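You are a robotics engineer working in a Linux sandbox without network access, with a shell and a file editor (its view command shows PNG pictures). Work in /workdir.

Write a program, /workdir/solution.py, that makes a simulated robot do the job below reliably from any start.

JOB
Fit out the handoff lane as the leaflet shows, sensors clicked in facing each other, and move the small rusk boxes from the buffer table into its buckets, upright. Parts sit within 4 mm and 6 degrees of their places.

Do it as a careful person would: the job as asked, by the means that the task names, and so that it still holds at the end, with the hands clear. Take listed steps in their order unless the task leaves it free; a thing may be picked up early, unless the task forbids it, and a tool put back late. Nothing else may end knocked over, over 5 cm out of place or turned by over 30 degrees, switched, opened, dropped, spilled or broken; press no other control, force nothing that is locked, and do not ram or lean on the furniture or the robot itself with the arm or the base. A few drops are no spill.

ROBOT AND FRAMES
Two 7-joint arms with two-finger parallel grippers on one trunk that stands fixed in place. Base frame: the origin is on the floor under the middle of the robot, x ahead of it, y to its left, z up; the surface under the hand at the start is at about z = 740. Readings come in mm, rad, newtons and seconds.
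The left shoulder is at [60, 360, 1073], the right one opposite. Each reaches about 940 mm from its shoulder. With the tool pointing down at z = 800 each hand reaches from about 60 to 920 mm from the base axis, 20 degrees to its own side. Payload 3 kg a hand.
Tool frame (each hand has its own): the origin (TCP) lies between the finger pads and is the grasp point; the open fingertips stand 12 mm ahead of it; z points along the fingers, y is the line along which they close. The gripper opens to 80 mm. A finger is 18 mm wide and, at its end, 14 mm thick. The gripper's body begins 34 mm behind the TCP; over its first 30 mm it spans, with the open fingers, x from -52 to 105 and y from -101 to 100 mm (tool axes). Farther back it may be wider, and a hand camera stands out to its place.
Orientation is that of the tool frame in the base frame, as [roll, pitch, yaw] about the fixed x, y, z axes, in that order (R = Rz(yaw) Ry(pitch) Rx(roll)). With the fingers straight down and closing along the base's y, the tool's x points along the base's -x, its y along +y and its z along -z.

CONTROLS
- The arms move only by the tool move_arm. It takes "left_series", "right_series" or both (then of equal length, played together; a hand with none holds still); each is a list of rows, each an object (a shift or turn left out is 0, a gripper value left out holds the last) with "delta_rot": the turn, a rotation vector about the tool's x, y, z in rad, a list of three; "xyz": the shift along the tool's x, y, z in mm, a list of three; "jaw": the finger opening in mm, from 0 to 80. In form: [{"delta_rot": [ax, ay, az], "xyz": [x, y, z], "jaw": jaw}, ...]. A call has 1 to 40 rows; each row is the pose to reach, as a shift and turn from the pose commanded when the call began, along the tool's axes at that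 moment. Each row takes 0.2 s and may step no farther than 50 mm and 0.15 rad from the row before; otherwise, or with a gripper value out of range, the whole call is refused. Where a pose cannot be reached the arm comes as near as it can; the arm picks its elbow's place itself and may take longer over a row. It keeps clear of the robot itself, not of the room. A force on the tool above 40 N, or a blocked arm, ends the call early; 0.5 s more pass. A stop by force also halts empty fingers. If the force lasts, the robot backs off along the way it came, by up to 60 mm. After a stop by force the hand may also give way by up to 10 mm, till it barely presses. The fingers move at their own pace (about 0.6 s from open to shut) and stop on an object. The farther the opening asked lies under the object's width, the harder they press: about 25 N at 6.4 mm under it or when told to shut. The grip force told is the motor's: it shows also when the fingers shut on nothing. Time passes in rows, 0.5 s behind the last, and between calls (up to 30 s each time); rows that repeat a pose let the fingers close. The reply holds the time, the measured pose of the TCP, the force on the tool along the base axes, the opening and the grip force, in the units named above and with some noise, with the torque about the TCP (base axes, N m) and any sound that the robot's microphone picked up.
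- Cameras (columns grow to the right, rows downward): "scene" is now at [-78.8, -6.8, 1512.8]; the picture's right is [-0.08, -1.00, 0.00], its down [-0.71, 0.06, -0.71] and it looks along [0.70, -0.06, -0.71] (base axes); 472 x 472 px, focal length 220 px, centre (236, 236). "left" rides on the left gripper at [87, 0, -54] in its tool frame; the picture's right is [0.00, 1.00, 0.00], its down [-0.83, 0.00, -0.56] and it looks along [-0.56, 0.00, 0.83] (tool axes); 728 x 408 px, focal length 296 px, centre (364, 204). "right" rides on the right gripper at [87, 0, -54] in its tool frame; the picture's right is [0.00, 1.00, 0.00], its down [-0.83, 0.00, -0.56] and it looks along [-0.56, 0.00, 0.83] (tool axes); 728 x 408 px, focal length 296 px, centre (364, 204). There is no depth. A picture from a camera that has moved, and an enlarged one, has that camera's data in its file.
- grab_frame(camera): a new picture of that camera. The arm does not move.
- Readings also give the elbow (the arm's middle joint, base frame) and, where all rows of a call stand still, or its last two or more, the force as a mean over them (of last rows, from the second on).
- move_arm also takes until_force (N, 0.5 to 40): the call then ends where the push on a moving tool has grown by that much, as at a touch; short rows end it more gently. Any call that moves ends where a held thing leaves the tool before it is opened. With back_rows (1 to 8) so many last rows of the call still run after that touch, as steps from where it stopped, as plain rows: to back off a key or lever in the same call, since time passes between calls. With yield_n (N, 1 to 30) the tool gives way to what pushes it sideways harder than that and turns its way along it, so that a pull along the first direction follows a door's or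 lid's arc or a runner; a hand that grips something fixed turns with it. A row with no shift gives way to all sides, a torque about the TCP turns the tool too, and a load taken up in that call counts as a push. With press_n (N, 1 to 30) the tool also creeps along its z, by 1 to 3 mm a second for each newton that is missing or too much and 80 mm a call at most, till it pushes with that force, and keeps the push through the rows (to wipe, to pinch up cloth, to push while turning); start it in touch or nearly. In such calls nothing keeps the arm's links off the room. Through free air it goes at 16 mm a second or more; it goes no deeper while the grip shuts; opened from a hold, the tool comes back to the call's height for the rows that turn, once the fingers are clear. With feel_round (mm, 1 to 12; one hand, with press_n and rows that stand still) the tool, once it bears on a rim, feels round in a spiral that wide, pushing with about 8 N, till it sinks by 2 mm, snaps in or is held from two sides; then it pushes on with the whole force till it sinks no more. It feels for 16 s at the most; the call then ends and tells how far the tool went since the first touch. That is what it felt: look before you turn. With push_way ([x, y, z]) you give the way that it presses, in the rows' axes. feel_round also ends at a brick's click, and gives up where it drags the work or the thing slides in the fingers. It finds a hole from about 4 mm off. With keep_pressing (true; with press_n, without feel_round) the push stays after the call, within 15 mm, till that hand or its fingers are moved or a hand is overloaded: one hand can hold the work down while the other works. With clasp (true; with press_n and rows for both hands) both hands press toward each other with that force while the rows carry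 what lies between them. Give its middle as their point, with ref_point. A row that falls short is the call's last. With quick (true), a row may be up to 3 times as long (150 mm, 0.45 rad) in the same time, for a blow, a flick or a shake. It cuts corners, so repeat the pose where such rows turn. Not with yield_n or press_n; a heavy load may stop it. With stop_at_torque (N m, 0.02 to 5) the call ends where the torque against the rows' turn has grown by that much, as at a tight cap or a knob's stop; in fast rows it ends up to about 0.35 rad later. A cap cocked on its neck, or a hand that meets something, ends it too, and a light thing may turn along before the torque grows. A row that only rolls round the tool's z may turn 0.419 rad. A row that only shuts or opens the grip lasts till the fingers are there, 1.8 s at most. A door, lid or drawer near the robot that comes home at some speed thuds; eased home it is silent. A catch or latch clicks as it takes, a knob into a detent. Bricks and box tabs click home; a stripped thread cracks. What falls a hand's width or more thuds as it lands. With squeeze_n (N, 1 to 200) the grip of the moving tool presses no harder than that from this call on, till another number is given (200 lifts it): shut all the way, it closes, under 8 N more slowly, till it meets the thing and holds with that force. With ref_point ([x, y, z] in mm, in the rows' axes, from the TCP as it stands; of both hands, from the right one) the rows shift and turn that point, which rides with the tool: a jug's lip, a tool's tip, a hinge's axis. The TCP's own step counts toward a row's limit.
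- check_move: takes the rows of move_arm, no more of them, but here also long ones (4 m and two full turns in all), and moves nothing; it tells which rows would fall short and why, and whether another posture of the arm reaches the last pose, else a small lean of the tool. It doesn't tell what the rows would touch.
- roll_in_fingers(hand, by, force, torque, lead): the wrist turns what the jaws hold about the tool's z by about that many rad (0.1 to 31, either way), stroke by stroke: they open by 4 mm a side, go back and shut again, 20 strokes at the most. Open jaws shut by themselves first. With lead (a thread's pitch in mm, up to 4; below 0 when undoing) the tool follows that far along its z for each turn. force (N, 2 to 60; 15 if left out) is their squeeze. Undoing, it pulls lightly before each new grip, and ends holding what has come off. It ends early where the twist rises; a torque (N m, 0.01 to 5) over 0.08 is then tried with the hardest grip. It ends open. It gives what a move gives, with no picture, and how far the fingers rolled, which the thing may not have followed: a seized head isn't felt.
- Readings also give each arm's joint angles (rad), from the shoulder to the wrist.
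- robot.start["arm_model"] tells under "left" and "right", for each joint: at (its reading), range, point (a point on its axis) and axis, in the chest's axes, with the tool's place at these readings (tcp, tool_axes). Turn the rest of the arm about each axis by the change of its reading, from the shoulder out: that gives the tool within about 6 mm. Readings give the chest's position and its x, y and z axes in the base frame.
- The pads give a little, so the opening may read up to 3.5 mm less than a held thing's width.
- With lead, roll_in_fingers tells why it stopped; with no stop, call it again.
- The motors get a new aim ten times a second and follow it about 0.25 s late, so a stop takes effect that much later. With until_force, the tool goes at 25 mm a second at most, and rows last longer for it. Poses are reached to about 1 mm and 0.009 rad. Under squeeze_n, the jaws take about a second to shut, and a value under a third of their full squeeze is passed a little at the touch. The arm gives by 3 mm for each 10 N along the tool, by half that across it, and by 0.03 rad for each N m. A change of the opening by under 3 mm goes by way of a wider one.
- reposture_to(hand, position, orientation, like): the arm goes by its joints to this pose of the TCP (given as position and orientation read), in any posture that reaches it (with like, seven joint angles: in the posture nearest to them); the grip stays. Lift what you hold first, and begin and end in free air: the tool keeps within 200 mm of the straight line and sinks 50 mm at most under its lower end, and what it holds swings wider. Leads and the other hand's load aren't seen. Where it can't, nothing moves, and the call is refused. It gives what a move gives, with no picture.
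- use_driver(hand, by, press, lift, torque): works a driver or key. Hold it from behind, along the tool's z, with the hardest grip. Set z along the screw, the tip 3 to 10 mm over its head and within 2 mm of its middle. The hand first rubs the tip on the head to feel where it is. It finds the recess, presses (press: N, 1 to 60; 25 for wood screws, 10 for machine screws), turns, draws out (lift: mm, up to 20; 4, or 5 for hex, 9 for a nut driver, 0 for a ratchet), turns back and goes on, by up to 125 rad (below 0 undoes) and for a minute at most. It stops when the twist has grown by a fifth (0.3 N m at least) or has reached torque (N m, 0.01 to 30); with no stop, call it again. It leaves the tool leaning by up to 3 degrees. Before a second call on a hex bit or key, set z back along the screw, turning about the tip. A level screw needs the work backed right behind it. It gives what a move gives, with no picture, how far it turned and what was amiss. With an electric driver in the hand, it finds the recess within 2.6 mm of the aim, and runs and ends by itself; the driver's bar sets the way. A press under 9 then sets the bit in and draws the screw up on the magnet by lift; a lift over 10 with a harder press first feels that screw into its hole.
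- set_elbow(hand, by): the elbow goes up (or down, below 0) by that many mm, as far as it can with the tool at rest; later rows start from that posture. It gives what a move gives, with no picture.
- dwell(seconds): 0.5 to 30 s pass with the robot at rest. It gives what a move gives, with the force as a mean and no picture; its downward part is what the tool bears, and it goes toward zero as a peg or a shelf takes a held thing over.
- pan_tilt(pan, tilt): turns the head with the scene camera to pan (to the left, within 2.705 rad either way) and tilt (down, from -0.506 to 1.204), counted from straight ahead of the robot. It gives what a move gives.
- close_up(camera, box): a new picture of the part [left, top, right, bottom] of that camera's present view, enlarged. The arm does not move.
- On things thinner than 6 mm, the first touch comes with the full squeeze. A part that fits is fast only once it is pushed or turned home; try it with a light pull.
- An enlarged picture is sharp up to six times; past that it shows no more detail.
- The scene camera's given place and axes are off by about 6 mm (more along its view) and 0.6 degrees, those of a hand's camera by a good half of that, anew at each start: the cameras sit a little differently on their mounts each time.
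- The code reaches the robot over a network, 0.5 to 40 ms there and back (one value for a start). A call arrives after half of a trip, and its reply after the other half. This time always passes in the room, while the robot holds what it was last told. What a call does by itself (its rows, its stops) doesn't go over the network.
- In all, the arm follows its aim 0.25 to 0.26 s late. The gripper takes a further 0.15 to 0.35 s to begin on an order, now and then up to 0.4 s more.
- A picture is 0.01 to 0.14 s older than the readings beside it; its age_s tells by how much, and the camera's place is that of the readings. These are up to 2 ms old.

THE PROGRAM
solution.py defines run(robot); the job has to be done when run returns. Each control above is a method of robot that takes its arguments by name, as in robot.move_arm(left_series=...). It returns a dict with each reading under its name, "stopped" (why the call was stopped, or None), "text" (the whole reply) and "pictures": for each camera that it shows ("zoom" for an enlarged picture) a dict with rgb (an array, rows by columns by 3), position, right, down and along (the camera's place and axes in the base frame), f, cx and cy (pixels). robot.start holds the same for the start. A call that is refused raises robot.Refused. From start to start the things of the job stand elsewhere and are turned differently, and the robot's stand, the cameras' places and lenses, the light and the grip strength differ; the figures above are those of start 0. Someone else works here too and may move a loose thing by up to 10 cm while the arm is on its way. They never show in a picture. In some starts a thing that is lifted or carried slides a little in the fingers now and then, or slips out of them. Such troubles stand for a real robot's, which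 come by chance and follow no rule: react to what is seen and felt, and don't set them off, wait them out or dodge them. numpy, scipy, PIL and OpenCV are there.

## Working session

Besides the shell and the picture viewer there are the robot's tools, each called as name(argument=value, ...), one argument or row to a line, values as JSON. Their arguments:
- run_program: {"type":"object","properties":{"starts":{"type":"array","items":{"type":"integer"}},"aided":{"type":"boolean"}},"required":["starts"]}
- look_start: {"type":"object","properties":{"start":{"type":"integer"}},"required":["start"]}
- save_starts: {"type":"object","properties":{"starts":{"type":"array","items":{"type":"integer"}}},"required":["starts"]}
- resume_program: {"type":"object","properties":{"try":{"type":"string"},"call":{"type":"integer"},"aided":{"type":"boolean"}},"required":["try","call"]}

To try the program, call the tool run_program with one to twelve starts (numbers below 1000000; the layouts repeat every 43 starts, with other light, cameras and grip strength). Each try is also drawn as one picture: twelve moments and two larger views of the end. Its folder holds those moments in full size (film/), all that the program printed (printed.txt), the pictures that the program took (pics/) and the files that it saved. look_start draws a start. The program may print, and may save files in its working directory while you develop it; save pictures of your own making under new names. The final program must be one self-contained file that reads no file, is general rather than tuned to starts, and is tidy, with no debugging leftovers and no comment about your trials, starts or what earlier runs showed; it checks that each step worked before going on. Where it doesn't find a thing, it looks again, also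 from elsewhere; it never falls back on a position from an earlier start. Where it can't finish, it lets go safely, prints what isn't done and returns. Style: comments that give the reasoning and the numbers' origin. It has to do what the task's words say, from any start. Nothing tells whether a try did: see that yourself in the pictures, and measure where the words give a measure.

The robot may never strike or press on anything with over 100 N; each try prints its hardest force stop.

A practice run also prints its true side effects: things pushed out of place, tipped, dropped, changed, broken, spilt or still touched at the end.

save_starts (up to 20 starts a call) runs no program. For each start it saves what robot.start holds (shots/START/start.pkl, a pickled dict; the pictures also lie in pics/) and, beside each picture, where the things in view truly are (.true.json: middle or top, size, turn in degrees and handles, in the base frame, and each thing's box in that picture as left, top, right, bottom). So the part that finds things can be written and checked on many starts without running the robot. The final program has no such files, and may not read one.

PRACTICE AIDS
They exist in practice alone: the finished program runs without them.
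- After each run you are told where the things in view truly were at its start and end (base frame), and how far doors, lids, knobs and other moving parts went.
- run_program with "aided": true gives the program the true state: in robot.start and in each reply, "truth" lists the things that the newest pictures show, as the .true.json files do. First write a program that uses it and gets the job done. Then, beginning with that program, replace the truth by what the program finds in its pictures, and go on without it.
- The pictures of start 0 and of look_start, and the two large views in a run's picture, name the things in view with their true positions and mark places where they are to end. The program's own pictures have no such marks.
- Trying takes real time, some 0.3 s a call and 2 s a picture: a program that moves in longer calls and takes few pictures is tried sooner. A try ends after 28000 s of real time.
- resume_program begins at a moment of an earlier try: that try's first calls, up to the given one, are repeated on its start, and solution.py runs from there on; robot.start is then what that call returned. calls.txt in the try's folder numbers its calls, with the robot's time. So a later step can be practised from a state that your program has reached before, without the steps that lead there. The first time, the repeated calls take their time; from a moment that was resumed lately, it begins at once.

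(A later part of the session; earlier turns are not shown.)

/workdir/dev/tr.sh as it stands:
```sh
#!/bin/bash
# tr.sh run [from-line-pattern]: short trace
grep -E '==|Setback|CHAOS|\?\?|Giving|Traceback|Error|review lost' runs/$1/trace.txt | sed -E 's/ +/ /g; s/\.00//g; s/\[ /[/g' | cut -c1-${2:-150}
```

run_program(
  starts=[559,560,561,562,563,564,565,308,567,568,569,570],
)

```text
start 559: the program ran to its end; ended at 806 s after 483 calls; force stops 0; side effects: none; picture: runs/037_start559/film.png
truly, at the start (base frame, mm): lane bucket middle [649.0, -264.0, 756.0], turned 75.0 degrees; lane bucket middle [464.0, -180.0, 756.0], turned 56.0 degrees; lane bucket middle [563.0, -510.0, 756.0], turned -156.0 degrees; lane bucket middle [840.0, -252.0, 756.0], turned 95.0 degrees; guide rail middle [622.0, -387.0, 750.0], turned -93.0 degrees; guide rail middle [645.0, -430.0, 750.0], turned -89.0 degrees; small rusk box middle [782.0, 330.0, 817.0], turned -91.0 degrees; small rusk box middle [532.0, 396.0, 817.0], turned 149.0 degrees; small rusk box middle [609.0, 384.0, 817.0], turned -96.0 degrees; small rusk box middle [631.0, 233.0, 817.0], turned 43.0 degrees; small rusk box middle [776.0, 397.0, 817.0], turned -91.0 degrees; small rusk box middle [707.0, 245.0, 817.0], turned -92.0 degrees; small rusk box middle [628.0, 309.0, 817.0], turned -93.0 degrees; small rusk box middle [706.0, 322.0, 817.0], turned 42.0 degrees; small rusk box middle [538.0, 295.0, 817.0], turned -67.0 degrees; small rusk box middle [706.0, 392.0, 817.0], turned -87.0 degrees
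truly, at the end (base frame, mm): lane bucket middle [626.0, 0.0, 796.0], turned 90.0 degrees; lane bucket middle [704.0, 0.0, 796.0], turned 90.0 degrees; lane bucket middle [782.0, 0.0, 796.0], turned 90.0 degrees; lane bucket middle [548.0, 1.0, 796.0], turned 90.0 degrees; guide rail middle [665.0, 88.0, 824.0], turned -90.0 degrees; guide rail middle [665.0, -87.0, 824.0], turned -90.0 degrees; small rusk box middle [627.0, -1.0, 828.0], turned -90.0 degrees; small rusk box middle [547.0, 1.0, 828.0], turned 90.0 degrees; small rusk box middle [783.0, 41.0, 828.0], turned -90.0 degrees; small rusk box middle [548.0, -40.0, 828.0], turned 90.0 degrees; small rusk box middle [547.0, 42.0, 828.0], turned -90.0 degrees; small rusk box middle [627.0, -41.0, 828.0], turned -90.0 degrees; small rusk box middle [704.0, 0.0, 828.0], turned -90.0 degrees; small rusk box middle [703.0, 41.0, 828.0], turned 90.0 degrees; small rusk box middle [783.0, 0.0, 828.0], turned 90.0 degrees; small rusk box middle [626.0, 42.0, 828.0], turned -90.0 degrees
The lane is fitted out and filled.
cpu 42 wall 812

start 560: the program ran to its end; ended at 958 s after 564 calls; force stops 0; side effects: none; picture: runs/037_start560/film.png
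truly, at the start (base frame, mm): lane bucket middle [570.0, -132.0, 756.0], turned -84.0 degrees; lane bucket middle [426.0, 1.0, 756.0], turned -82.0 degrees; lane bucket middle [726.0, -188.0, 756.0], turned -90.0 degrees; lane bucket middle [827.0, -150.0, 756.0], turned -81.0 degrees; guide rail middle [536.0, -251.0, 750.0], turned -96.0 degrees; guide rail middle [594.0, -402.0, 750.0], turned -91.0 degrees; small rusk box middle [797.0, 397.0, 817.0], turned -87.0 degrees; small rusk box middle [543.0, 492.0, 817.0], turned -76.0 degrees; small rusk box middle [616.0, 474.0, 817.0], turned -84.0 degrees; small rusk box middle [639.0, 348.0, 817.0], turned -85.0 degrees; small rusk box middle [787.0, 496.0, 817.0], turned -87.0 degrees; small rusk box middle [705.0, 328.0, 817.0], turned -87.0 degrees; small rusk box middle [618.0, 410.0, 817.0], turned -99.0 degrees; small rusk box middle [719.0, 429.0, 817.0], turned 177.0 degrees; small rusk box middle [531.0, 421.0, 817.0], turned -82.0 degrees; small rusk box middle [698.0, 492.0, 817.0], turned -82.0 degrees
truly, at the end (base frame, mm): lane bucket middle [782.0, 101.0, 796.0], turned -90.0 degrees; lane bucket middle [626.0, 100.0, 796.0], turned -90.0 degrees; lane bucket middle [704.0, 100.0, 796.0], turned -90.0 degrees; lane bucket middle [548.0, 101.0, 796.0], turned -90.0 degrees; guide rail middle [665.0, 187.0, 824.0], turned 90.0 degrees; guide rail middle [665.0, 14.0, 824.0], turned -90.0 degrees; small rusk box middle [626.0, 99.0, 828.0], turned -90.0 degrees; small rusk box middle [625.0, 59.0, 828.0], turned -90.0 degrees; small rusk box middle [548.0, 60.0, 828.0], turned 90.0 degrees; small rusk box middle [783.0, 60.0, 828.0], turned 90.0 degrees; small rusk box middle [783.0, 100.0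, 828.0], turned -90.0 degrees; small rusk box middle [704.0, 141.0, 828.0], turned -90.0 degrees; small rusk box middle [548.0, 100.0, 828.0], turned 90.0 degrees; small rusk box middle [703.0, 101.0, 828.0], turned 90.0 degrees; small rusk box middle [548.0, 142.0, 828.0], turned -90.0 degrees; small rusk box middle [783.0, 142.0, 828.0], turned -90.0 degrees
The lane is fitted out and filled.
cpu 54 wall 984

start 561: the program ran to its end; ended at 819 s after 486 calls; force stops 0; side effects: none; picture: runs/037_start561/film.png
truly, at the start (base frame, mm): lane bucket middle [514.0, -278.0, 756.0], turned -39.0 degrees; lane bucket middle [642.0, -295.0, 756.0], turned -84.0 degrees; lane bucket middle [739.0, -308.0, 756.0], turned -89.0 degrees; lane bucket middle [819.0, -310.0, 756.0], turned -95.0 degrees; guide rail middle [556.0, -416.0, 750.0], turned -93.0 degrees; guide rail middle [605.0, -556.0, 750.0], turned 46.0 degrees; small rusk box middle [785.0, 273.0, 817.0], turned -67.0 degrees; small rusk box middle [555.0, 338.0, 817.0], turned 124.0 degrees; small rusk box middle [634.0, 362.0, 817.0], turned 178.0 degrees; small rusk box middle [637.0, 171.0, 817.0], turned -95.0 degrees; small rusk box middle [771.0, 358.0, 817.0], turned 89.0 degrees; small rusk box middle [712.0, 191.0, 817.0], turned -137.0 degrees; small rusk box middle [632.0, 269.0, 817.0], turned 68.0 degrees; small rusk box middle [711.0, 281.0, 817.0], turned -81.0 degrees; small rusk box middle [527.0, 259.0, 817.0], turned -91.0 degrees; small rusk box middle [706.0, 342.0, 817.0], turned -87.0 degrees
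truly, at the end (base frame, mm): lane bucket middle [626.0, -49.0, 796.0], turned -90.0 degrees; lane bucket middle [548.0, -49.0, 796.0], turned 90.0 degrees; lane bucket middle [782.0, -49.0, 796.0], turned 90.0 degrees; lane bucket middle [704.0, -49.0, 796.0], turned -90.0 degrees; guide rail middle [665.0, -137.0, 824.0], turned -90.0 degrees; guide rail middle [665.0, 37.0, 824.0], turned 90.0 degrees; small rusk box middle [627.0, -50.0, 828.0], turned -90.0 degrees; small rusk box middle [626.0, -91.0, 828.0], turned 90.0 degrees; small rusk box middle [782.0, -8.0, 828.0], turned -90.0 degrees; small rusk box middle [782.0, -90.0, 828.0], turned -90.0 degrees; small rusk box middle [547.0, -8.0, 828.0], turned 90.0 degrees; small rusk box middle [704.0, -50.0, 828.0], turned 90.0 degrees; small rusk box middle [704.0, -8.0, 828.0], turned 90.0 degrees; small rusk box middle [549.0, -50.0, 828.0], turned -90.0 degrees; small rusk box middle [706.0, -90.0, 828.0], turned -90.0 degrees; small rusk box middle [548.0, -90.0, 828.0], turned -90.0 degrees
The lane is fitted out and filled.
cpu 43 wall 848

start 562: the program ran to its end; ended at 824 s after 483 calls; force stops 0; side effects: none; picture: runs/037_start562/film.png
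truly, at the start (base frame, mm): lane bucket middle [401.0, -64.0, 756.0], turned 117.0 degrees; lane bucket middle [528.0, -219.0, 756.0], turned 169.0 degrees; lane bucket middle [796.0, -201.0, 756.0], turned -75.0 degrees; lane bucket middle [653.0, -98.0, 756.0], turned 179.0 degrees; guide rail middle [557.0, -482.0, 750.0], turned -70.0 degrees; guide rail middle [644.0, -368.0, 750.0], turned -87.0 degrees; small rusk box middle [791.0, 394.0, 817.0], turned 48.0 degrees; small rusk box middle [551.0, 487.0, 817.0], turned -77.0 degrees; small rusk box middle [624.0, 444.0, 817.0], turned -89.0 degrees; small rusk box middle [627.0, 266.0, 817.0], turned -143.0 degrees; small rusk box middle [766.0, 482.0, 817.0], turned -80.0 degrees; small rusk box middle [717.0, 289.0, 817.0], turned -91.0 degrees; small rusk box middle [610.0, 380.0, 817.0], turned -68.0 degrees; small rusk box middle [688.0, 371.0, 817.0], turned -72.0 degrees; small rusk box middle [535.0, 359.0, 817.0], turned -85.0 degrees; small rusk box middle [696.0, 450.0, 817.0], turned -92.0 degrees
truly, at the end (base frame, mm): lane bucket middle [782.0, 50.0, 796.0], turned -90.0 degrees; lane bucket middle [548.0, 50.0, 796.0], turned 90.0 degrees; lane bucket middle [626.0, 50.0, 796.0], turned -90.0 degrees; lane bucket middle [704.0, 50.0, 796.0], turned 90.0 degrees; guide rail middle [665.0, -37.0, 824.0], turned -90.0 degrees; guide rail middle [665.0, 137.0, 824.0], turned 90.0 degrees; small rusk box middle [704.0, 9.0, 828.0], turned 90.0 degrees; small rusk box middle [703.0, 51.0, 828.0], turned -90.0 degrees; small rusk box middle [548.0, 9.0, 828.0], turned 90.0 degrees; small rusk box middle [625.0, 92.0, 828.0], turned -90.0 degrees; small rusk box middle [781.0, 49.0, 828.0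], turned -90.0 degrees; small rusk box middle [705.0, 92.0, 828.0], turned -90.0 degrees; small rusk box middle [548.0, 52.0, 828.0], turned -90.0 degrees; small rusk box middle [627.0, 9.0, 828.0], turned -90.0 degrees; small rusk box middle [549.0, 92.0, 828.0], turned -90.0 degrees; small rusk box middle [783.0, 92.0, 828.0], turned -90.0 degrees
The lane is fitted out and filled.
cpu 43 wall 878

start 563: the program ran to its end; ended at 802 s after 472 calls; force stops 0; side effects: none; picture: runs/037_start563/film.png
truly, at the start (base frame, mm): lane bucket middle [483.0, -256.0, 756.0], turned 35.0 degrees; lane bucket middle [781.0, -555.0, 756.0], turned 177.0 degrees; lane bucket middle [704.0, -194.0, 756.0], turned -23.0 degrees; lane bucket middle [884.0, -256.0, 756.0], turned -68.0 degrees; guide rail middle [495.0, -366.0, 750.0], turned -98.0 degrees; guide rail middle [695.0, -430.0, 750.0], turned -89.0 degrees; small rusk box middle [819.0, 322.0, 817.0], turned 101.0 degrees; small rusk box middle [577.0, 389.0, 817.0], turned 83.0 degrees; small rusk box middle [689.0, 398.0, 817.0], turned -99.0 degrees; small rusk box middle [670.0, 223.0, 817.0], turned -95.0 degrees; small rusk box middle [833.0, 395.0, 817.0], turned -170.0 degrees; small rusk box middle [765.0, 237.0, 817.0], turned -95.0 degrees; small rusk box middle [668.0, 326.0, 817.0], turned -105.0 degrees; small rusk box middle [742.0, 305.0, 817.0], turned 32.0 degrees; small rusk box middle [581.0, 300.0, 817.0], turned -90.0 degrees; small rusk box middle [756.0, 392.0, 817.0], turned -87.0 degrees
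truly, at the end (base frame, mm): lane bucket middle [676.0, 0.0, 796.0], turned 90.0 degrees; lane bucket middle [754.0, 0.0, 796.0], turned -90.0 degrees; lane bucket middle [832.0, 0.0, 796.0], turned -90.0 degrees; lane bucket middle [598.0, 1.0, 796.0], turned -90.0 degrees; guide rail middle [715.0, -86.0, 824.0], turned -90.0 degrees; guide rail middle [715.0, 87.0, 824.0], turned -90.0 degrees; small rusk box middle [754.0, -41.0, 828.0], turned 90.0 degrees; small rusk box middle [599.0, 0.0, 828.0], turned -90.0 degrees; small rusk box middle [677.0, 41.0, 828.0], turned -90.0 degrees; small rusk box middle [833.0, -41.0, 828.0], turned -90.0 degrees; small rusk box middle [833.0, 0.0, 828.0], turned -90.0 degrees; small rusk box middle [676.0, -41.0, 828.0], turned -90.0 degrees; small rusk box middle [754.0, 0.0, 828.0], turned 90.0 degrees; small rusk box middle [754.0, 42.0, 828.0], turned 90.0 degrees; small rusk box middle [599.0, 42.0, 828.0], turned -90.0 degrees; small rusk box middle [832.0, 41.0, 828.0], turned 90.0 degrees
The lane is fitted out and filled.
cpu 32 wall 859

start 564: the program ran to its end; ended at 846 s after 507 calls; force stops 0; side effects: none; picture: runs/037_start564/film.png
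truly, at the start (base frame, mm): lane bucket middle [477.0, -235.0, 756.0], turned 26.0 degrees; lane bucket middle [664.0, -223.0, 756.0], turned -106.0 degrees; lane bucket middle [765.0, -229.0, 756.0], turned -92.0 degrees; lane bucket middle [871.0, -209.0, 756.0], turned -100.0 degrees; guide rail middle [596.0, -98.0, 750.0], turned -89.0 degrees; guide rail middle [706.0, -339.0, 750.0], turned 86.0 degrees; small rusk box middle [821.0, 347.0, 817.0], turned -168.0 degrees; small rusk box middle [613.0, 450.0, 817.0], turned -91.0 degrees; small rusk box middle [684.0, 430.0, 817.0], turned -42.0 degrees; small rusk box middle [686.0, 270.0, 817.0], turned -95.0 degrees; small rusk box middle [848.0, 454.0, 817.0], turned 26.0 degrees; small rusk box middle [753.0, 305.0, 817.0], turned -89.0 degrees; small rusk box middle [674.0, 356.0, 817.0], turned 75.0 degrees; small rusk box middle [758.0, 361.0, 817.0], turned -90.0 degrees; small rusk box middle [592.0, 361.0, 817.0], turned -121.0 degrees; small rusk box middle [759.0, 420.0, 817.0], turned -83.0 degrees
truly, at the end (base frame, mm): lane bucket middle [832.0, 51.0, 796.0], turned -90.0 degrees; lane bucket middle [754.0, 51.0, 796.0], turned -90.0 degrees; lane bucket middle [676.0, 51.0, 796.0], turned -90.0 degrees; lane bucket middle [598.0, 51.0, 796.0], turned -90.0 degrees; guide rail middle [715.0, -36.0, 824.0], turned -90.0 degrees; guide rail middle [714.0, 137.0, 824.0], turned -90.0 degrees; small rusk box middle [676.0, 51.0, 828.0], turned 90.0 degrees; small rusk box middle [754.0, 92.0, 828.0], turned -90.0 degrees; small rusk box middle [676.0, 92.0, 828.0], turned -90.0 degrees; small rusk box middle [833.0, 10.0, 828.0], turned 90.0 degrees; small rusk box middle [832.0, 51.0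, 828.0], turned 90.0 degrees; small rusk box middle [754.0, 51.0, 828.0], turned -90.0 degrees; small rusk box middle [676.0, 10.0, 828.0], turned 90.0 degrees; small rusk box middle [598.0, 50.0, 828.0], turned -90.0 degrees; small rusk box middle [754.0, 10.0, 828.0], turned 90.0 degrees; small rusk box middle [598.0, 10.0, 828.0], turned -90.0 degrees
The lane is fitted out and filled.
cpu 46 wall 874

start 565: the program ran to its end; ended at 900 s after 511 calls; force stops 0; side effects: none; picture: runs/037_start565/film.png
truly, at the start (base frame, mm): lane bucket middle [400.0, -240.0, 756.0], turned -156.0 degrees; lane bucket middle [613.0, -279.0, 756.0], turned -95.0 degrees; lane bucket middle [667.0, -151.0, 756.0], turned 11.0 degrees; lane bucket middle [744.0, -256.0, 756.0], turned -165.0 degrees; guide rail middle [627.0, -382.0, 750.0], turned -87.0 degrees; guide rail middle [639.0, -464.0, 750.0], turned -89.0 degrees; small rusk box middle [776.0, 329.0, 817.0], turned -78.0 degrees; small rusk box middle [542.0, 380.0, 817.0], turned -70.0 degrees; small rusk box middle [627.0, 375.0, 817.0], turned -79.0 degrees; small rusk box middle [627.0, 216.0, 817.0], turned -169.0 degrees; small rusk box middle [786.0, 393.0, 817.0], turned -85.0 degrees; small rusk box middle [699.0, 221.0, 817.0], turned -88.0 degrees; small rusk box middle [617.0, 300.0, 817.0], turned 87.0 degrees; small rusk box middle [694.0, 296.0, 817.0], turned -93.0 degrees; small rusk box middle [534.0, 290.0, 817.0], turned -88.0 degrees; small rusk box middle [705.0, 395.0, 817.0], turned -88.0 degrees
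truly, at the end (base frame, mm): lane bucket middle [704.0, 0.0, 796.0], turned 90.0 degrees; lane bucket middle [548.0, 0.0, 796.0], turned -90.0 degrees; lane bucket middle [626.0, 0.0, 796.0], turned -90.0 degrees; lane bucket middle [782.0, 0.0, 796.0], turned 90.0 degrees; guide rail middle [665.0, 87.0, 824.0], turned -90.0 degrees; guide rail middle [665.0, -87.0, 824.0], turned -90.0 degrees; small rusk box middle [626.0, -1.0, 828.0], turned -90.0 degrees; small rusk box middle [547.0, 1.0, 828.0], turned -90.0 degrees; small rusk box middle [783.0, -41.0, 828.0], turned 90.0 degrees; small rusk box middle [626.0, 41.0, 828.0], turned -90.0 degrees; small rusk box middle [547.0, 42.0, 828.0], turned -90.0 degrees; small rusk box middle [627.0, -42.0, 828.0], turned -90.0 degrees; small rusk box middle [704.0, 41.0, 828.0], turned 90.0 degrees; small rusk box middle [704.0, -1.0, 828.0], turned -90.0 degrees; small rusk box middle [705.0, -42.0, 828.0], turned 90.0 degrees; small rusk box middle [783.0, 42.0, 828.0], turned 90.0 degrees
The lane is fitted out and filled.
cpu 54 wall 928

start 308: the program ran to its end; ended at 985 s after 569 calls; force stops 0; side effects: none; picture: runs/037_start308/film.png
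truly, at the start (base frame, mm): lane bucket middle [549.0, -82.0, 756.0], turned 159.0 degrees; lane bucket middle [716.0, -135.0, 756.0], turned -112.0 degrees; lane bucket middle [822.0, -112.0, 756.0], turned 97.0 degrees; lane bucket middle [910.0, -138.0, 756.0], turned -92.0 degrees; guide rail middle [666.0, -277.0, 750.0], turned -98.0 degrees; guide rail middle [734.0, -337.0, 750.0], turned -90.0 degrees; small rusk box middle [866.0, 399.0, 817.0], turned -2.0 degrees; small rusk box middle [658.0, 482.0, 817.0], turned -20.0 degrees; small rusk box middle [724.0, 494.0, 817.0], turned -89.0 degrees; small rusk box middle [730.0, 342.0, 817.0], turned 42.0 degrees; small rusk box middle [891.0, 487.0, 817.0], turned -93.0 degrees; small rusk box middle [824.0, 329.0, 817.0], turned -93.0 degrees; small rusk box middle [725.0, 411.0, 817.0], turned -90.0 degrees; small rusk box middle [801.0, 444.0, 817.0], turned -82.0 degrees; small rusk box middle [646.0, 410.0, 817.0], turned -112.0 degrees; small rusk box middle [800.0, 521.0, 817.0], turned -29.0 degrees
truly, at the end (base frame, mm): lane bucket middle [882.0, 100.0, 796.0], turned 90.0 degrees; lane bucket middle [804.0, 100.0, 796.0], turned -90.0 degrees; lane bucket middle [726.0, 100.0, 796.0], turned 90.0 degrees; lane bucket middle [648.0, 100.0, 796.0], turned -90.0 degrees; guide rail middle [765.0, 187.0, 824.0], turned 90.0 degrees; guide rail middle [765.0, 13.0, 824.0], turned 90.0 degrees; small rusk box middle [647.0, 142.0, 828.0], turned -90.0 degrees; small rusk box middle [804.0, 100.0, 828.0], turned -90.0 degrees; small rusk box middle [883.0, 60.0, 828.0], turned 90.0 degrees; small rusk box middle [726.0, 142.0, 828.0], turned 90.0 degrees; small rusk box middle [883.0,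 100.0, 828.0], turned -89.0 degrees; small rusk box middle [727.0, 60.0, 828.0], turned -90.0 degrees; small rusk box middle [647.0, 100.0, 828.0], turned -90.0 degrees; small rusk box middle [803.0, 142.0, 828.0], turned -90.0 degrees; small rusk box middle [727.0, 100.0, 828.0], turned 90.0 degrees; small rusk box middle [883.0, 142.0, 828.0], turned -90.0 degrees
The lane is fitted out and filled.
cpu 68 wall 1018

start 567: the program ran to its end; ended at 830 s after 487 calls; force stops 0; side effects: none; picture: runs/037_start567/film.png
truly, at the start (base frame, mm): lane bucket middle [446.0, -212.0, 756.0], turned -42.0 degrees; lane bucket middle [608.0, -210.0, 756.0], turned 100.0 degrees; lane bucket middle [715.0, -168.0, 756.0], turned -82.0 degrees; lane bucket middle [823.0, -234.0, 756.0], turned -66.0 degrees; guide rail middle [463.0, -375.0, 750.0], turned 94.0 degrees; guide rail middle [732.0, -391.0, 750.0], turned -175.0 degrees; small rusk box middle [771.0, 295.0, 817.0], turned 10.0 degrees; small rusk box middle [550.0, 382.0, 817.0], turned -13.0 degrees; small rusk box middle [617.0, 401.0, 817.0], turned -95.0 degrees; small rusk box middle [620.0, 222.0, 817.0], turned -84.0 degrees; small rusk box middle [785.0, 364.0, 817.0], turned -88.0 degrees; small rusk box middle [722.0, 221.0, 817.0], turned -93.0 degrees; small rusk box middle [619.0, 341.0, 817.0], turned -92.0 degrees; small rusk box middle [694.0, 293.0, 817.0], turned -18.0 degrees; small rusk box middle [554.0, 303.0, 817.0], turned -90.0 degrees; small rusk box middle [701.0, 363.0, 817.0], turned 91.0 degrees
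truly, at the end (base frame, mm): lane bucket middle [782.0, 1.0, 796.0], turned 90.0 degrees; lane bucket middle [548.0, 1.0, 796.0], turned -90.0 degrees; lane bucket middle [626.0, 1.0, 796.0], turned -90.0 degrees; lane bucket middle [704.0, 1.0, 796.0], turned -90.0 degrees; guide rail middle [666.0, -87.0, 824.0], turned 90.0 degrees; guide rail middle [665.0, 87.0, 824.0], turned 90.0 degrees; small rusk box middle [704.0, -41.0, 828.0], turned 90.0 degrees; small rusk box middle [549.0, 1.0, 828.0], turned -90.0 degrees; small rusk box middle [547.0, -40.0, 828.0], turned -90.0 degrees; small rusk box middle [783.0, -40.0, 828.0], turned -90.0 degrees; small rusk box middle [627.0, -1.0, 828.0], turned -90.0 degrees; small rusk box middle [705.0, 42.0, 828.0], turned -90.0 degrees; small rusk box middle [703.0, 0.0, 828.0], turned -90.0 degrees; small rusk box middle [626.0, -41.0, 828.0], turned -90.0 degrees; small rusk box middle [549.0, 42.0, 828.0], turned 90.0 degrees; small rusk box middle [625.0, 42.0, 828.0], turned 90.0 degrees
The lane is fitted out and filled.
cpu 41 wall 888

start 568: the program ran to its end; ended at 1460 s after 777 calls; force stops 0; side effects: none; picture: runs/037_start568/film.png
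truly, at the start (base frame, mm): lane bucket middle [488.0, -281.0, 756.0], turned 127.0 degrees; lane bucket middle [637.0, -225.0, 756.0], turned -93.0 degrees; lane bucket middle [725.0, -254.0, 756.0], turned -90.0 degrees; lane bucket middle [814.0, -235.0, 756.0], turned -104.0 degrees; guide rail middle [527.0, -511.0, 750.0], turned 82.0 degrees; guide rail middle [567.0, -448.0, 750.0], turned -92.0 degrees; small rusk box middle [776.0, 320.0, 817.0], turned -96.0 degrees; small rusk box middle [557.0, 413.0, 817.0], turned 3.0 degrees; small rusk box middle [637.0, 378.0, 817.0], turned -93.0 degrees; small rusk box middle [637.0, 243.0, 817.0], turned -86.0 degrees; small rusk box middle [802.0, 401.0, 817.0], turned -94.0 degrees; small rusk box middle [713.0, 221.0, 817.0], turned -136.0 degrees; small rusk box middle [633.0, 306.0, 817.0], turned -87.0 degrees; small rusk box middle [698.0, 322.0, 817.0], turned -90.0 degrees; small rusk box middle [538.0, 314.0, 817.0], turned -79.0 degrees; small rusk box middle [722.0, 386.0, 817.0], turned -100.0 degrees
truly, at the end (base frame, mm): lane bucket middle [704.0, 0.0, 796.0], turned 90.0 degrees; lane bucket middle [782.0, 0.0, 796.0], turned 90.0 degrees; lane bucket middle [626.0, 0.0, 796.0], turned -90.0 degrees; lane bucket middle [548.0, 0.0, 796.0], turned -90.0 degrees; guide rail middle [665.0, 87.0, 824.0], turned 90.0 degrees; guide rail middle [665.0, -87.0, 824.0], turned -90.0 degrees; small rusk box middle [549.0, 42.0, 828.0], turned 90.0 degrees; small rusk box middle [704.0, 41.0, 828.0], turned 90.0 degrees; small rusk box middle [783.0, 42.0, 828.0], turned -90.0 degrees; small rusk box middle [549.0, -41.0, 828.0], turned -90.0 degrees; small rusk box middle [782.0, 0.0, 828.0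], turned -90.0 degrees; small rusk box middle [549.0, 1.0, 828.0], turned 90.0 degrees; small rusk box middle [705.0, -1.0, 828.0], turned -90.0 degrees; small rusk box middle [626.0, -41.0, 828.0], turned 90.0 degrees; small rusk box middle [626.0, 0.0, 828.0], turned -90.0 degrees; small rusk box middle [625.0, 42.0, 828.0], turned -90.0 degrees
The lane is fitted out and filled.
cpu 137 wall 1515

start 569: the program ran to its end; ended at 902 s after 540 calls; force stops 0; side effects: none; picture: runs/037_start569/film.png
truly, at the start (base frame, mm): lane bucket middle [548.0, -309.0, 756.0], turned -161.0 degrees; lane bucket middle [689.0, -322.0, 756.0], turned 96.0 degrees; lane bucket middle [786.0, -296.0, 756.0], turned -87.0 degrees; lane bucket middle [874.0, -309.0, 756.0], turned -94.0 degrees; guide rail middle [639.0, -429.0, 750.0], turned -87.0 degrees; guide rail middle [712.0, -496.0, 750.0], turned -91.0 degrees; small rusk box middle [848.0, 237.0, 817.0], turned -96.0 degrees; small rusk box middle [600.0, 339.0, 817.0], turned -45.0 degrees; small rusk box middle [679.0, 351.0, 817.0], turned 122.0 degrees; small rusk box middle [664.0, 198.0, 817.0], turned -132.0 degrees; small rusk box middle [844.0, 312.0, 817.0], turned -94.0 degrees; small rusk box middle [754.0, 180.0, 817.0], turned -69.0 degrees; small rusk box middle [673.0, 274.0, 817.0], turned -93.0 degrees; small rusk box middle [770.0, 276.0, 817.0], turned -95.0 degrees; small rusk box middle [578.0, 253.0, 817.0], turned 18.0 degrees; small rusk box middle [760.0, 337.0, 817.0], turned -91.0 degrees
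truly, at the end (base frame, mm): lane bucket middle [598.0, -50.0, 796.0], turned -90.0 degrees; lane bucket middle [676.0, -50.0, 796.0], turned -90.0 degrees; lane bucket middle [754.0, -49.0, 796.0], turned -90.0 degrees; lane bucket middle [833.0, -49.0, 796.0], turned -90.0 degrees; guide rail middle [715.0, 37.0, 824.0], turned -90.0 degrees; guide rail middle [715.0, -136.0, 824.0], turned -90.0 degrees; small rusk box middle [598.0, -9.0, 828.0], turned 90.0 degrees; small rusk box middle [676.0, -91.0, 828.0], turned 90.0 degrees; small rusk box middle [832.0, -90.0, 828.0], turned -90.0 degrees; small rusk box middle [676.0, -9.0, 828.0], turned -90.0 degrees; small rusk box middle [676.0, -50.0, 828.0], turned 90.0 degrees; small rusk box middle [755.0, -8.0, 828.0], turned -90.0 degrees; small rusk box middle [754.0, -50.0, 828.0], turned -90.0 degrees; small rusk box middle [599.0, -51.0, 828.0], turned -90.0 degrees; small rusk box middle [832.0, -48.0, 828.0], turned -90.0 degrees; small rusk box middle [598.0, -91.0, 828.0], turned -90.0 degrees
The lane is fitted out and filled.
cpu 54 wall 946

start 570: the program ran to its end; ended at 1319 s after 710 calls; force stops 0; side effects: none; picture: runs/037_start570/film.png
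truly, at the start (base frame, mm): lane bucket middle [438.0, -259.0, 756.0], turned -97.0 degrees; lane bucket middle [597.0, -357.0, 756.0], turned 52.0 degrees; lane bucket middle [706.0, -425.0, 756.0], turned 90.0 degrees; lane bucket middle [805.0, -363.0, 756.0], turned -83.0 degrees; guide rail middle [433.0, -480.0, 750.0], turned -96.0 degrees; guide rail middle [616.0, -625.0, 750.0], turned -124.0 degrees; small rusk box middle [798.0, 207.0, 817.0], turned -81.0 degrees; small rusk box middle [555.0, 289.0, 817.0], turned -98.0 degrees; small rusk box middle [627.0, 278.0, 817.0], turned -87.0 degrees; small rusk box middle [622.0, 120.0, 817.0], turned -95.0 degrees; small rusk box middle [785.0, 283.0, 817.0], turned -94.0 degrees; small rusk box middle [691.0, 145.0, 817.0], turned -98.0 degrees; small rusk box middle [616.0, 202.0, 817.0], turned -164.0 degrees; small rusk box middle [726.0, 204.0, 817.0], turned -88.0 degrees; small rusk box middle [535.0, 206.0, 817.0], turned -85.0 degrees; small rusk box middle [698.0, 309.0, 817.0], turned 12.0 degrees
truly, at the end (base frame, mm): lane bucket middle [704.0, -100.0, 796.0], turned -90.0 degrees; lane bucket middle [782.0, -99.0, 796.0], turned -90.0 degrees; lane bucket middle [626.0, -99.0, 796.0], turned -89.0 degrees; lane bucket middle [549.0, -100.0, 796.0], turned -90.0 degrees; guide rail middle [666.0, -187.0, 824.0], turned -90.0 degrees; guide rail middle [665.0, -13.0, 824.0], turned -90.0 degrees; small rusk box middle [548.0, -59.0, 828.0], turned -90.0 degrees; small rusk box middle [549.0, -101.0, 828.0], turned 90.0 degrees; small rusk box middle [625.0, -58.0, 828.0], turned -89.0 degrees; small rusk box middle [782.0, -140.0, 828.0], turned 90.0 degrees; small rusk box middle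 [626.0, -99.0, 828.0], turned -90.0 degrees; small rusk box middle [703.0, -99.0, 828.0], turned -90.0 degrees; small rusk box middle [704.0, -59.0, 828.0], turned -90.0 degrees; small rusk box middle [627.0, -140.0, 828.0], turned -89.0 degrees; small rusk box middle [783.0, -99.0, 828.0], turned -90.0 degrees; small rusk box middle [548.0, -141.0, 828.0], turned 90.0 degrees
The lane is fitted out and filled.
cpu 130 wall 1345
```

```bash
cd /workdir; for r in runs/037_*; do echo $r $(grep -E "Setback|No spare" $r/trace.txt | cut -c1-75 | tr '\n' ';'); done; dev/tr.sh 037_start568 120 | grep -A7 -B1 Setback | head -50;  dev/tr.sh 037_start570 120 | grep -A7 -B1 Setback | head -50; ls runs/037_start568 runs/037_start568/film
```

```text
runs/037_start308 Setback: a part is not where it was;Setback: the bucket has slipped out;Setback: the bucket has slipped out;Setback: the blue box has slipped out;
runs/037_start559 Setback: a part is not where it was;
runs/037_start560 Setback: a part is not where it was;Setback: the bucket has slipped out;Setback: the reflector is not in the fingers as it was;
runs/037_start561 Setback: a part is not where it was;
runs/037_start562 Setback: a part is not where it was;
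runs/037_start563
runs/037_start564 Setback: a part is not where it was;
runs/037_start565 Setback: the yellow box has slipped out;Setback: the blue box has slipped out;
runs/037_start567
runs/037_start568 Setback: the left arm fell short (stopped in row 4 (left hand): the held th;No spare spot reached: the blue box has slipped out;Setback: the red box has slipped out;Setback: the red box does not go in;
runs/037_start569 Setback: the yellow box has slipped out;
runs/037_start570 Setback: the fingers did not close on the bucket;Setback: the blue box has slipped out;Setback: no free way for the right hand;Setback: the red box does not go in;
[301] == right box of row 2 left blue box from [110 321 780] to [39 -42 791] cost 0.2 w 40 lean 0 [0 0 65]
Setback: the left arm fell short (stopped in row 4 (left hand): the held thing left the tool; the commanded pose is now 
[311] ?? search -154 506 ['blue box']
 [328] ?? blue box LOST
[328] ?? search -176 829 ['blue box']
 [338] ?? blue box LOST
[338] ?? search -330 540 ['blue box']
 [354] ?? blue box LOST
[354] ?? search 50 540 ['blue box']
--
[431] == left box of row 2 left red box from [48 221 780] to [39 42 791] cost 0.2 w 40 lean 0 [0 0 65]
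Setback: the red box has slipped out
[439] ?? search 48 221 ['red box']
 [455] ?? red box at [94 152 786] up [-0.45 -0.65 -0.61]
[455] == left box of row 2 left red box from [-108 414 780] to [39 42 791] cost 0.9 w 40 lean 0 [0 0 65]
[474] == middle box of row 2 left red box from [33 322 780] to [39 0 791] cost 7.4 w 48 lean 8 [0 20 72]
Setback: the red box does not go in
[528] ?? search -290 70 ['red box', 'blue box', 'red box']
 [550] ?? red box at [-290 71 778] up [-0 -0 1]
 [550] ?? blue box at [38 -40 829] up [-0 -0 1]
 [550] ?? red box at [38 42 829] up [-0 0 1]
[550] == middle box of row 2 left red box from [-32 306 780] to [39 0 791] cost 2.9 w 48 lean 0 [0 0 75]
[569] == right box of row 3 right red box from [-290 71 740] to [-39 -42 791] cost 0.6 w 40 lean 7 [0 0 65]
[587] == left box of row 3 left yellow box from [57 386 780] to [-39 42 791] cost 0.2 w 40 lean 0 [0 0 65]
[81] == bucket 1 right bucket from [-70 -257 740] to [117 0 780] cost 4.8 w 4 lean 15 [0 63 30]
Setback: the fingers did not close on the bucket
[89] ?? search -69 -257 ['bucket']
 [111] ?? bucket at [-159 -290 756] up [0 0 1]
[111] == bucket 1 right bucket from [-160 -290 740] to [117 0 780] cost 5.1 w 4 lean 15 [0 -63 30]
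[133] == bucket 2 left bucket from [-227 -158 739] to [39 0 780] cost 1.5 w 4 lean 0 [27 0 27]
[152] == bucket 3 right bucket from [41 -326 739] to [-39 0 780] cost 1.8 w 4 lean 7 [27 -5 27]
[174] == bucket 4 right bucket from [140 -264 740] to [-117 0 780] cost 1.9 w 4 lean 15 [-27 5 27]
[194] == left rail right rail from [-50 -525 740] to [0 87 814] cost 3.1 w 16 lean 7 [20 0 23]
--
[431] == middle box of row 3 left blue box from [133 307 780] to [-39 0 791] cost 2.6 w 48 lean 0 [0 0 75]
Setback: the blue box has slipped out
[439] ?? search 11 88 ['blue box']
 [454] ?? blue box at [-48 144 767] up [0.96 0.27 0.01]
[454] == middle box of row 3 left blue box from [121 382 780] to [-39 0 791] cost 2.7 w 48 lean 0 [0 0 75]
[471] == right box of row 4 left yellow box from [33 409 780] to [-117 -42 791] cost 0.3 w 40 lean 0 [0 0 65]
[490] == left box of row 4 left blue box from [-84 134 767] to [-24 134 767] cost 6.4 w 0 lean 11 [-1 -33 39]
[496] ?? search -48 144 ['blue box']
 [513] ?? blue box at [10 141 765] up [-0.97 -0.25 0.04]
[513] == left box of row 4 right blue box from [47 150 763] to [-317 97 764] cost 14.8 w 75 lean 23 [10 0 38]
Setback: no free way for the right hand
[529] ?? search -291 73 ['blue box']
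 [546] ?? blue box at [-291 71 765] up [-0.71 0.71 -0]
[546] == left box of row 4 right blue box from [-264 45 765] to [-290 70 740] cost 7.4 w 40 lean 45 [5 0 61]
[567] == left box of row 4 left blue box from [-289 70 741] to [-117 42 791] cost 0.8 w 40 lean 7 [0 0 65]
[587] == middle box of row 4 left red box from [-111 389 780] to [-117 0 791] cost 3.1 w 48 lean 0 [0 0 75]
Setback: the red box does not go in
[638] ?? search -117 -42 ['yellow box', 'blue box', 'red box']
 [660] ?? yellow box at [-117 -40 829] up [-0 0 1]
 [660] ?? blue box at [-117 42 829] up [-0 0 1]
 [660] ?? red box at [-288 70 778] up [-0 0.01 1]
[660] == right box of row 4 left yellow box from [-117 -40 791] to [-117 -42 791] cost 0.3 w 40 lean 0 [0 0 65]
[679] == middle box of row 4 left red box from [-288 70 740] to [-117 0 791] cost 3.2 w 48 lean 7 [0 0 75]
runs/037_start568:
calls.txt
film
film.png
log.pkl
map.pkl
pics
printed.txt
snaps.pkl
solution.py
trace.txt

runs/037_start568/film:
00_0s.png
01_46s.png
02_92s.png
03_156s.png
04_224s.png
05_356s.png
06_496s.png
07_716s.png
08_839s.png
09_1036s.png
10_1210s.png
11_1460s.png
```

```bash
cd /workdir && sed -n '/^\[301\] ==/,/^\[311\]/p' runs/037_start568/trace.txt | cut -c1-230; echo; sed -n '/^\[455\] ==/,/^\[528\]/p' runs/037_start568/trace.txt | grep -v "fit  " | cut -c1-170; echo;  sed -n '/^\[471\] ==/,/^\[490\]/p;/^\[567\] ==/,/^\[638\]/p' runs/037_start570/trace.txt | tail -48| cut -c1-170
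```

```text
[301] == right box of row 2 left blue box from [ 110.00  321.00  780.00] to [ 39.00 -42.00 791.00] cost 0.2 w 40 lean 0 [  0.00   0.00  65.00]
     [305] fit      yellow box ev 0.88 [ 0.70  0.15  0.26] [ 0.31  1.65 -2.22]
     [305] fit      blue box ev 0.94 [ 0.28  0.08  0.11] [-0.35 -0.35 -1.33]
     [305] fit      red box ev 0.89 [ 0.48 -0.20  0.07] [-0.04  0.02 11.90]
     [305] fit      red box ev 0.87 [ 0.30 -0.04  0.10] [-0.07  1.10  0.41]
     [307] {'until_force': 5.0} err [-1.05  0.16 -0.08] F [-0.10  1.00 -0.30] jaw 64.2  
     [308] {'squeeze_n': 18.0} err [-0.10  0.10 -0.10] F [ 0.30 -0.70  0.00] jaw 39.1  
     [309] {'until_force': 15.0} err [ 1.00  1.00 -0.80] F [ 0.10  0.10 -0.80] jaw 39.1  z 799.5
     [310] {} err [-1.30  0.60  1.50] F [-0.80 -0.20  0.30] jaw 20.0 ['stopped in row 4 (left hand): the held thing left the tool; the commanded pose is now the measured one'] z 891.0
Setback: the left arm fell short (stopped in row 4 (left hand): the held thing left the tool; the commanded pose is now the measured one)
No spare spot reached: the blue box has slipped out
[311] ?? search -154 506 ['blue box']

[455] == left box of row 2 left red box from [-108.00  414.00  780.00] to [  39.00   42.00  791.00] cost 0.9 w 40 lean 0 [  0.00   0.00  65.00]
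     [459] {'until_force': 5.0} err [ 1.25  0.85  1.17] F [-0.30 -0.00  0.70] jaw 63.6  
     [460] {'squeeze_n': 18.0} err [-0.10 -0.00  0.00] F [ 0.60  0.10 -0.60] jaw 38.9  
     [461] {'until_force': 15.0} err [-0.10 -0.50 -0.80] F [ 0.30  0.60 -1.20] jaw 38.9  z 799.6
     [465] fit hand red box ev 0.90 [ 0.96  0.05 -1.00] [ 1.21 -9.28  0.91]
     [465] fit hand red box ev 0.94 [ 0.86  0.03 -1.24] [ 0.58 -5.14  0.64]
     [468] trim 2 [-0.10  0.15  0.06] [ 2.63  2.63  0.77]
     [469] {'until_force': 10.0} err [-0.70 -0.50  2.36] F [-1.30 -0.30  1.60] jaw 38.9  z 792.4
     [471] {'until_force': 15.0} err [-0.30 -0.42  0.10] F [-0.20 -0.60 -0.10] jaw 57.2  
[474] == middle box of row 2 left red box from [  33.00  322.00  780.00] to [  39.00    0.00  791.00] cost 7.4 w 48 lean 8 [  0.00  20.00  72.00]
     [478] {'until_force': 5.0} err [ 0.31  0.01 -1.28] F [-0.40 -0.00  0.30] jaw 65.9  
     [479] {'squeeze_n': 18.0} err [ 0.00 -0.10 -0.10] F [ 0.00 -0.80  0.10] jaw 46.9  
     [480] {'until_force': 15.0} err [ 0.10  0.40  1.30] F [ 0.00 -0.30  0.20] jaw 46.9  z 801.3
     [484] fit hand red box ev 0.92 [ 0.26  0.05 -0.37] [ 0.87 -1.74  2.10]
     [484] fit hand red box ev 0.83 [ 0.38  0.02 -0.38] [ 0.14 -4.50  0.90]
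     [486] trim 1 [-0.28  0.37  0.89] [-1.17  2.59  2.88]
     [487] {'until_force': 10.0} err [-0.30 -0.40 18.59] F [ 0.40  0.00  1.60] jaw 46.9 ['stopped in row 23 (left hand): touch'] z 808.5
     [488] {'until_force': 20.0} err [-2.30 -0.20 -0.04] F [-0.10  0.10 -0.50] jaw 46.9  z 874.8
     [491] fit hand red box ev 0.90 [ 0.04 -0.03 -0.05] [-0.04 -1.48  1.43]
     [491] fit hand red box ev 0.86 [ 0.20 -0.01 -0.05] [-0.03 -4.62 -0.31]
     [495] trim 3 [-0.03 -0.25 -0.79] [ 2.36 -2.18  0.78]
     [496] {'until_force': 10.0} err [-0.00  0.60 19.11] F [ 0.20  0.10  1.40] jaw 46.8 ['stopped in row 23 (left hand): touch'] z 809.1
     [497] {'until_force': 20.0} err [-0.30  0.30 -0.44] F [ 0.00  0.00  0.10] jaw 46.5  z 872.8
     [500] fit hand red box ev 0.82 [ 0.30  0.02 -0.14] [ 0.62  4.45 -0.03]
     [500] fit hand red box ev 0.79 [ 0.43 -0.01 -0.19] [-0.49 -4.30 -0.21]
     [503] trim 2 [-0.07 -0.16  0.08] [-3.22  3.35 -0.45]
     [504] {'until_force': 10.0} err [ 0.40 -0.10 76.88] F [-0.90 -0.30  1.20] jaw 47.0 ['stopped in row 7 (left hand): touch'] z 866.9
     [505] {'until_force': 20.0} err [ 0.60  0.10 -0.70] F [ 0.80  0.50  0.30] jaw 46.8  z 873.4
     [508] fit hand red box ev 0.87 [-0.10 -0.04  0.09] [ 1.16 -3.75  0.56]
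     [508] fit hand red box ev 0.85 [-0.17 -0.03  0.08] [ 1.08 -2.60 -0.20]
     [512] trim 3 [ 0.47  0.18  0.04] [ 0.04  3.60 -0.95]
     [513] {'until_force': 10.0} err [ 0.60 -0.20 18.94] F [-0.60  0.50  2.10] jaw 46.8 ['stopped in row 23 (left hand): touch'] z 808.9
     [514] {'until_force': 20.0} err [-1.40  0.40  0.50] F [ 0.10 -0.30 -0.80] jaw 46.8  z 874.5
     [517] fit hand red box ev 0.90 [ 0.02  0.02 -0.03] [ 0.69 -0.65  0.27]
     [517] fit hand red box ev 0.86 [-0.05  0.01 -0.00] [ 0.33  0.31 -0.57]
     [518] trim 0 [-0.23  0.04  0.36] [-0.57 -4.78 -0.39]
     [519] {'until_force': 10.0} err [-0.10  0.20 76.56] F [-0.60  0.20  1.20] jaw 46.8 ['stopped in row 6 (left hand): touch'] z 866.6
     [520] {'until_force': 20.0} err [-0.20 -0.10 -0.80] F [-0.30 -0.30  0.40] jaw 46.8  z 873.6
Setback: the red box does not go in
     [524] {'until_force': 5.0} err [-0.30 -0.10 15.57] F [-0.70 -0.20  1.10] jaw 46.8 ['stopped in row 9 (left hand): touch'] z 740.6
     [526] {'until_force': 15.0} err [ 0.10 -1.40 -1.00] F [-0.80 -0.20 -0.90] jaw 70.9  
[528] ?? search -290 70 ['red box', 'blue box', 'red box']

     [490] fit      yellow box ev 0.92 [ 0.72  1.05  0.59] [-2.59 -3.41  3.11]
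[490] == left box of row 4 left blue box from [-84.00 134.00 767.00] to [-24.00 134.00 767.00] cost 6.4 w 0 lean 11 [ -1.00 -33.00  39.00]
[567] == left box of row 4 left blue box from [-289.00   70.00  741.00] to [-117.00   42.00  791.00] cost 0.8 w 40 lean 7 [  0.00   0.00  65.00]
     [569] ELBOW raise_elbow left [ 0.38 -0.53 -0.80  2.46 -0.42  1.11 -0.15] -> [ 0.11 -0.44 -0.56  2.47 -0.26  1.06 -0.28] moved [ 0.10 -0.20 -0.20] 
     [571] fit      blue box ev 0.87 [ 0.30 -0.50 -0.31] [ 0.03  0.89 -0.46]
     [573] {'until_force': 5.0} err [-0.73  2.22  1.02] F [-0.20  0.10  0.80] jaw 63.8  
     [574] {'squeeze_n': 18.0} err [ 0.00 -0.10  0.00] F [ 1.30  0.20 -0.40] jaw 39.1  
     [575] {'until_force': 15.0} err [ 0.60 -0.90  0.60] F [-1.00 -1.30 -1.10] jaw 39.1  z 761.0
     [578] fit hand blue box ev 0.94 [-0.04  0.42 -0.01] [ 1.41  1.89  1.27]
     [578] fit hand blue box ev 0.58 [-2.29  0.28 22.05] [-1.44 -1.20  2.12]
     [581] trim 2 [-0.38  0.02 -0.43] [ 2.66  3.13 -3.96]
     [582] {'until_force': 10.0} err [-0.30  0.50  1.67] F [-1.30 -1.40  3.80] jaw 39.1  z 791.7
     [584] {'until_force': 15.0} err [ 0.20  1.08 -3.00] F [ 1.00 -0.30 -1.20] jaw 57.3  
     [587] fit      blue box ev 0.92 [-0.24  0.51  0.25] [-2.61 -4.76 -0.56]
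[587] == middle box of row 4 left red box from [-111.00  389.00  780.00] to [-117.00    0.00  791.00] cost 3.1 w 48 lean 0 [  0.00   0.00  75.00]
     [589] fit      red box ev 0.92 [ 0.48 -0.47 -0.25] [ 0.40  0.55 -5.35]
     [591] {'until_force': 5.0} err [-1.63 -0.99 -1.05] F [-0.70 -0.20 -0.20] jaw 72.2  
     [592] {'squeeze_n': 18.0} err [-0.00  0.10  0.00] F [-0.10 -0.20  0.00] jaw 46.8  
     [593] {'until_force': 15.0} err [ 1.90  1.20  0.70] F [ 0.30  0.20 -0.10] jaw 46.9  z 800.9
     [596] fit hand red box ev 0.93 [ 0.30  0.32 -0.51] [ 2.51 -2.06  0.56]
     [596] fit hand red box ev 0.92 [ 0.52  0.30 -0.50] [ 2.72 -6.51  1.47]
     [598] trim 1 [ 0.57 -0.21 -0.72] [ 3.39  0.38  4.80]
     [599] {'until_force': 10.0} err [  1.10   0.60  76.18] F [ 0.40  0.00  1.90] jaw 46.9 ['stopped in row 6 (left hand): touch'] z 866.2
     [600] {'until_force': 20.0} err [-1.30 -0.60 -0.60] F [ 0.00 -0.70 -1.00] jaw 46.9  z 872.7
     [603] fit hand red box ev 0.93 [ 0.26  0.12 -0.06] [ 2.58 -4.47 -0.09]
     [603] fit hand red box ev 0.81 [ 0.27  0.10 -0.06] [ 2.30 -4.30  0.14]
     [605] trim 1 [ 0.10  0.60  0.04] [-0.06 -5.23  4.85]
     [606] {'until_force': 10.0} err [-0.60 -0.90 75.64] F [-0.50 -0.50  1.40] jaw 46.9 ['stopped in row 7 (left hand): touch'] z 865.6
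     [607] {'until_force': 20.0} err [ 0.10  0.60 -1.30] F [-0.30  0.10 -0.40] jaw 46.9  z 872.7
     [610] fit hand red box ev 0.93 [-0.17 -0.04 -0.15] [  4.77  31.76   0.05]
     [610] fit hand red box ev 0.87 [-0.19  0.01 -0.12] [ 5.76 31.05 -0.45]
     [612] trim 1 [-0.08  0.49 -0.21] [-3.32 -0.47  0.94]
     [613] {'until_force': 10.0} err [ 0.50 -0.10 76.39] F [ 0.30 -0.20  2.00] jaw 46.9 ['stopped in row 6 (left hand): touch'] z 866.4
     [614] {'until_force': 20.0} err [ 0.00 -0.70 -0.90] F [ 0.20  0.60 -0.30] jaw 46.9  z 872.9
     [617] fit hand red box ev 0.92 [ 0.03  0.08 -0.03] [ 1.30 -0.55 -0.00]
     [617] fit hand red box ev 0.79 [ 0.01  0.06 -0.01] [ 1.12  0.23  0.34]
     [620] trim 2 [ 0.50 -0.06 -0.57] [ 5.13  0.85  1.91]
     [621] {'until_force': 10.0} err [-0.00  0.60 76.03] F [-0.30 -0.70  1.60] jaw 46.9 ['stopped in row 6 (left hand): touch'] z 866.0
     [622] {'until_force': 20.0} err [ 0.60  1.40 -1.30] F [ 0.90 -0.40  0.20] jaw 46.9  z 872.1
     [625] fit hand red box ev 0.91 [-0.05 -0.01 -0.04] [ 1.41  6.90  0.01]
     [625] fit hand red box ev 0.89 [-0.09 -0.01  0.00] [ 1.32  7.33 -0.26]
     [628] trim 2 [-0.12 -0.46  0.37] [ 3.03  2.26  0.90]
     [629] {'until_force': 10.0} err [  0.20   1.40  76.47] F [-0.40  0.70  2.30] jaw 46.9 ['stopped in row 7 (left hand): touch'] z 866.5
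     [630] {'until_force': 20.0} err [-1.30  0.90 -1.40] F [ 0.10  0.10 -1.00] jaw 46.9  z 873.0
Setback: the red box does not go in
     [634] {'until_force': 5.0} err [ 0.60 -0.40 15.78] F [-0.50 -0.20  0.00] jaw 46.9 ['stopped in row 8 (left hand): touch'] z 740.8
     [636] {'until_force': 15.0} err [ 0.30  0.90 -1.00] F [ 0.30 -0.20 -0.50] jaw 70.9  
[638] ?? search -117 -42 ['yellow box', 'blue box', 'red box']
```

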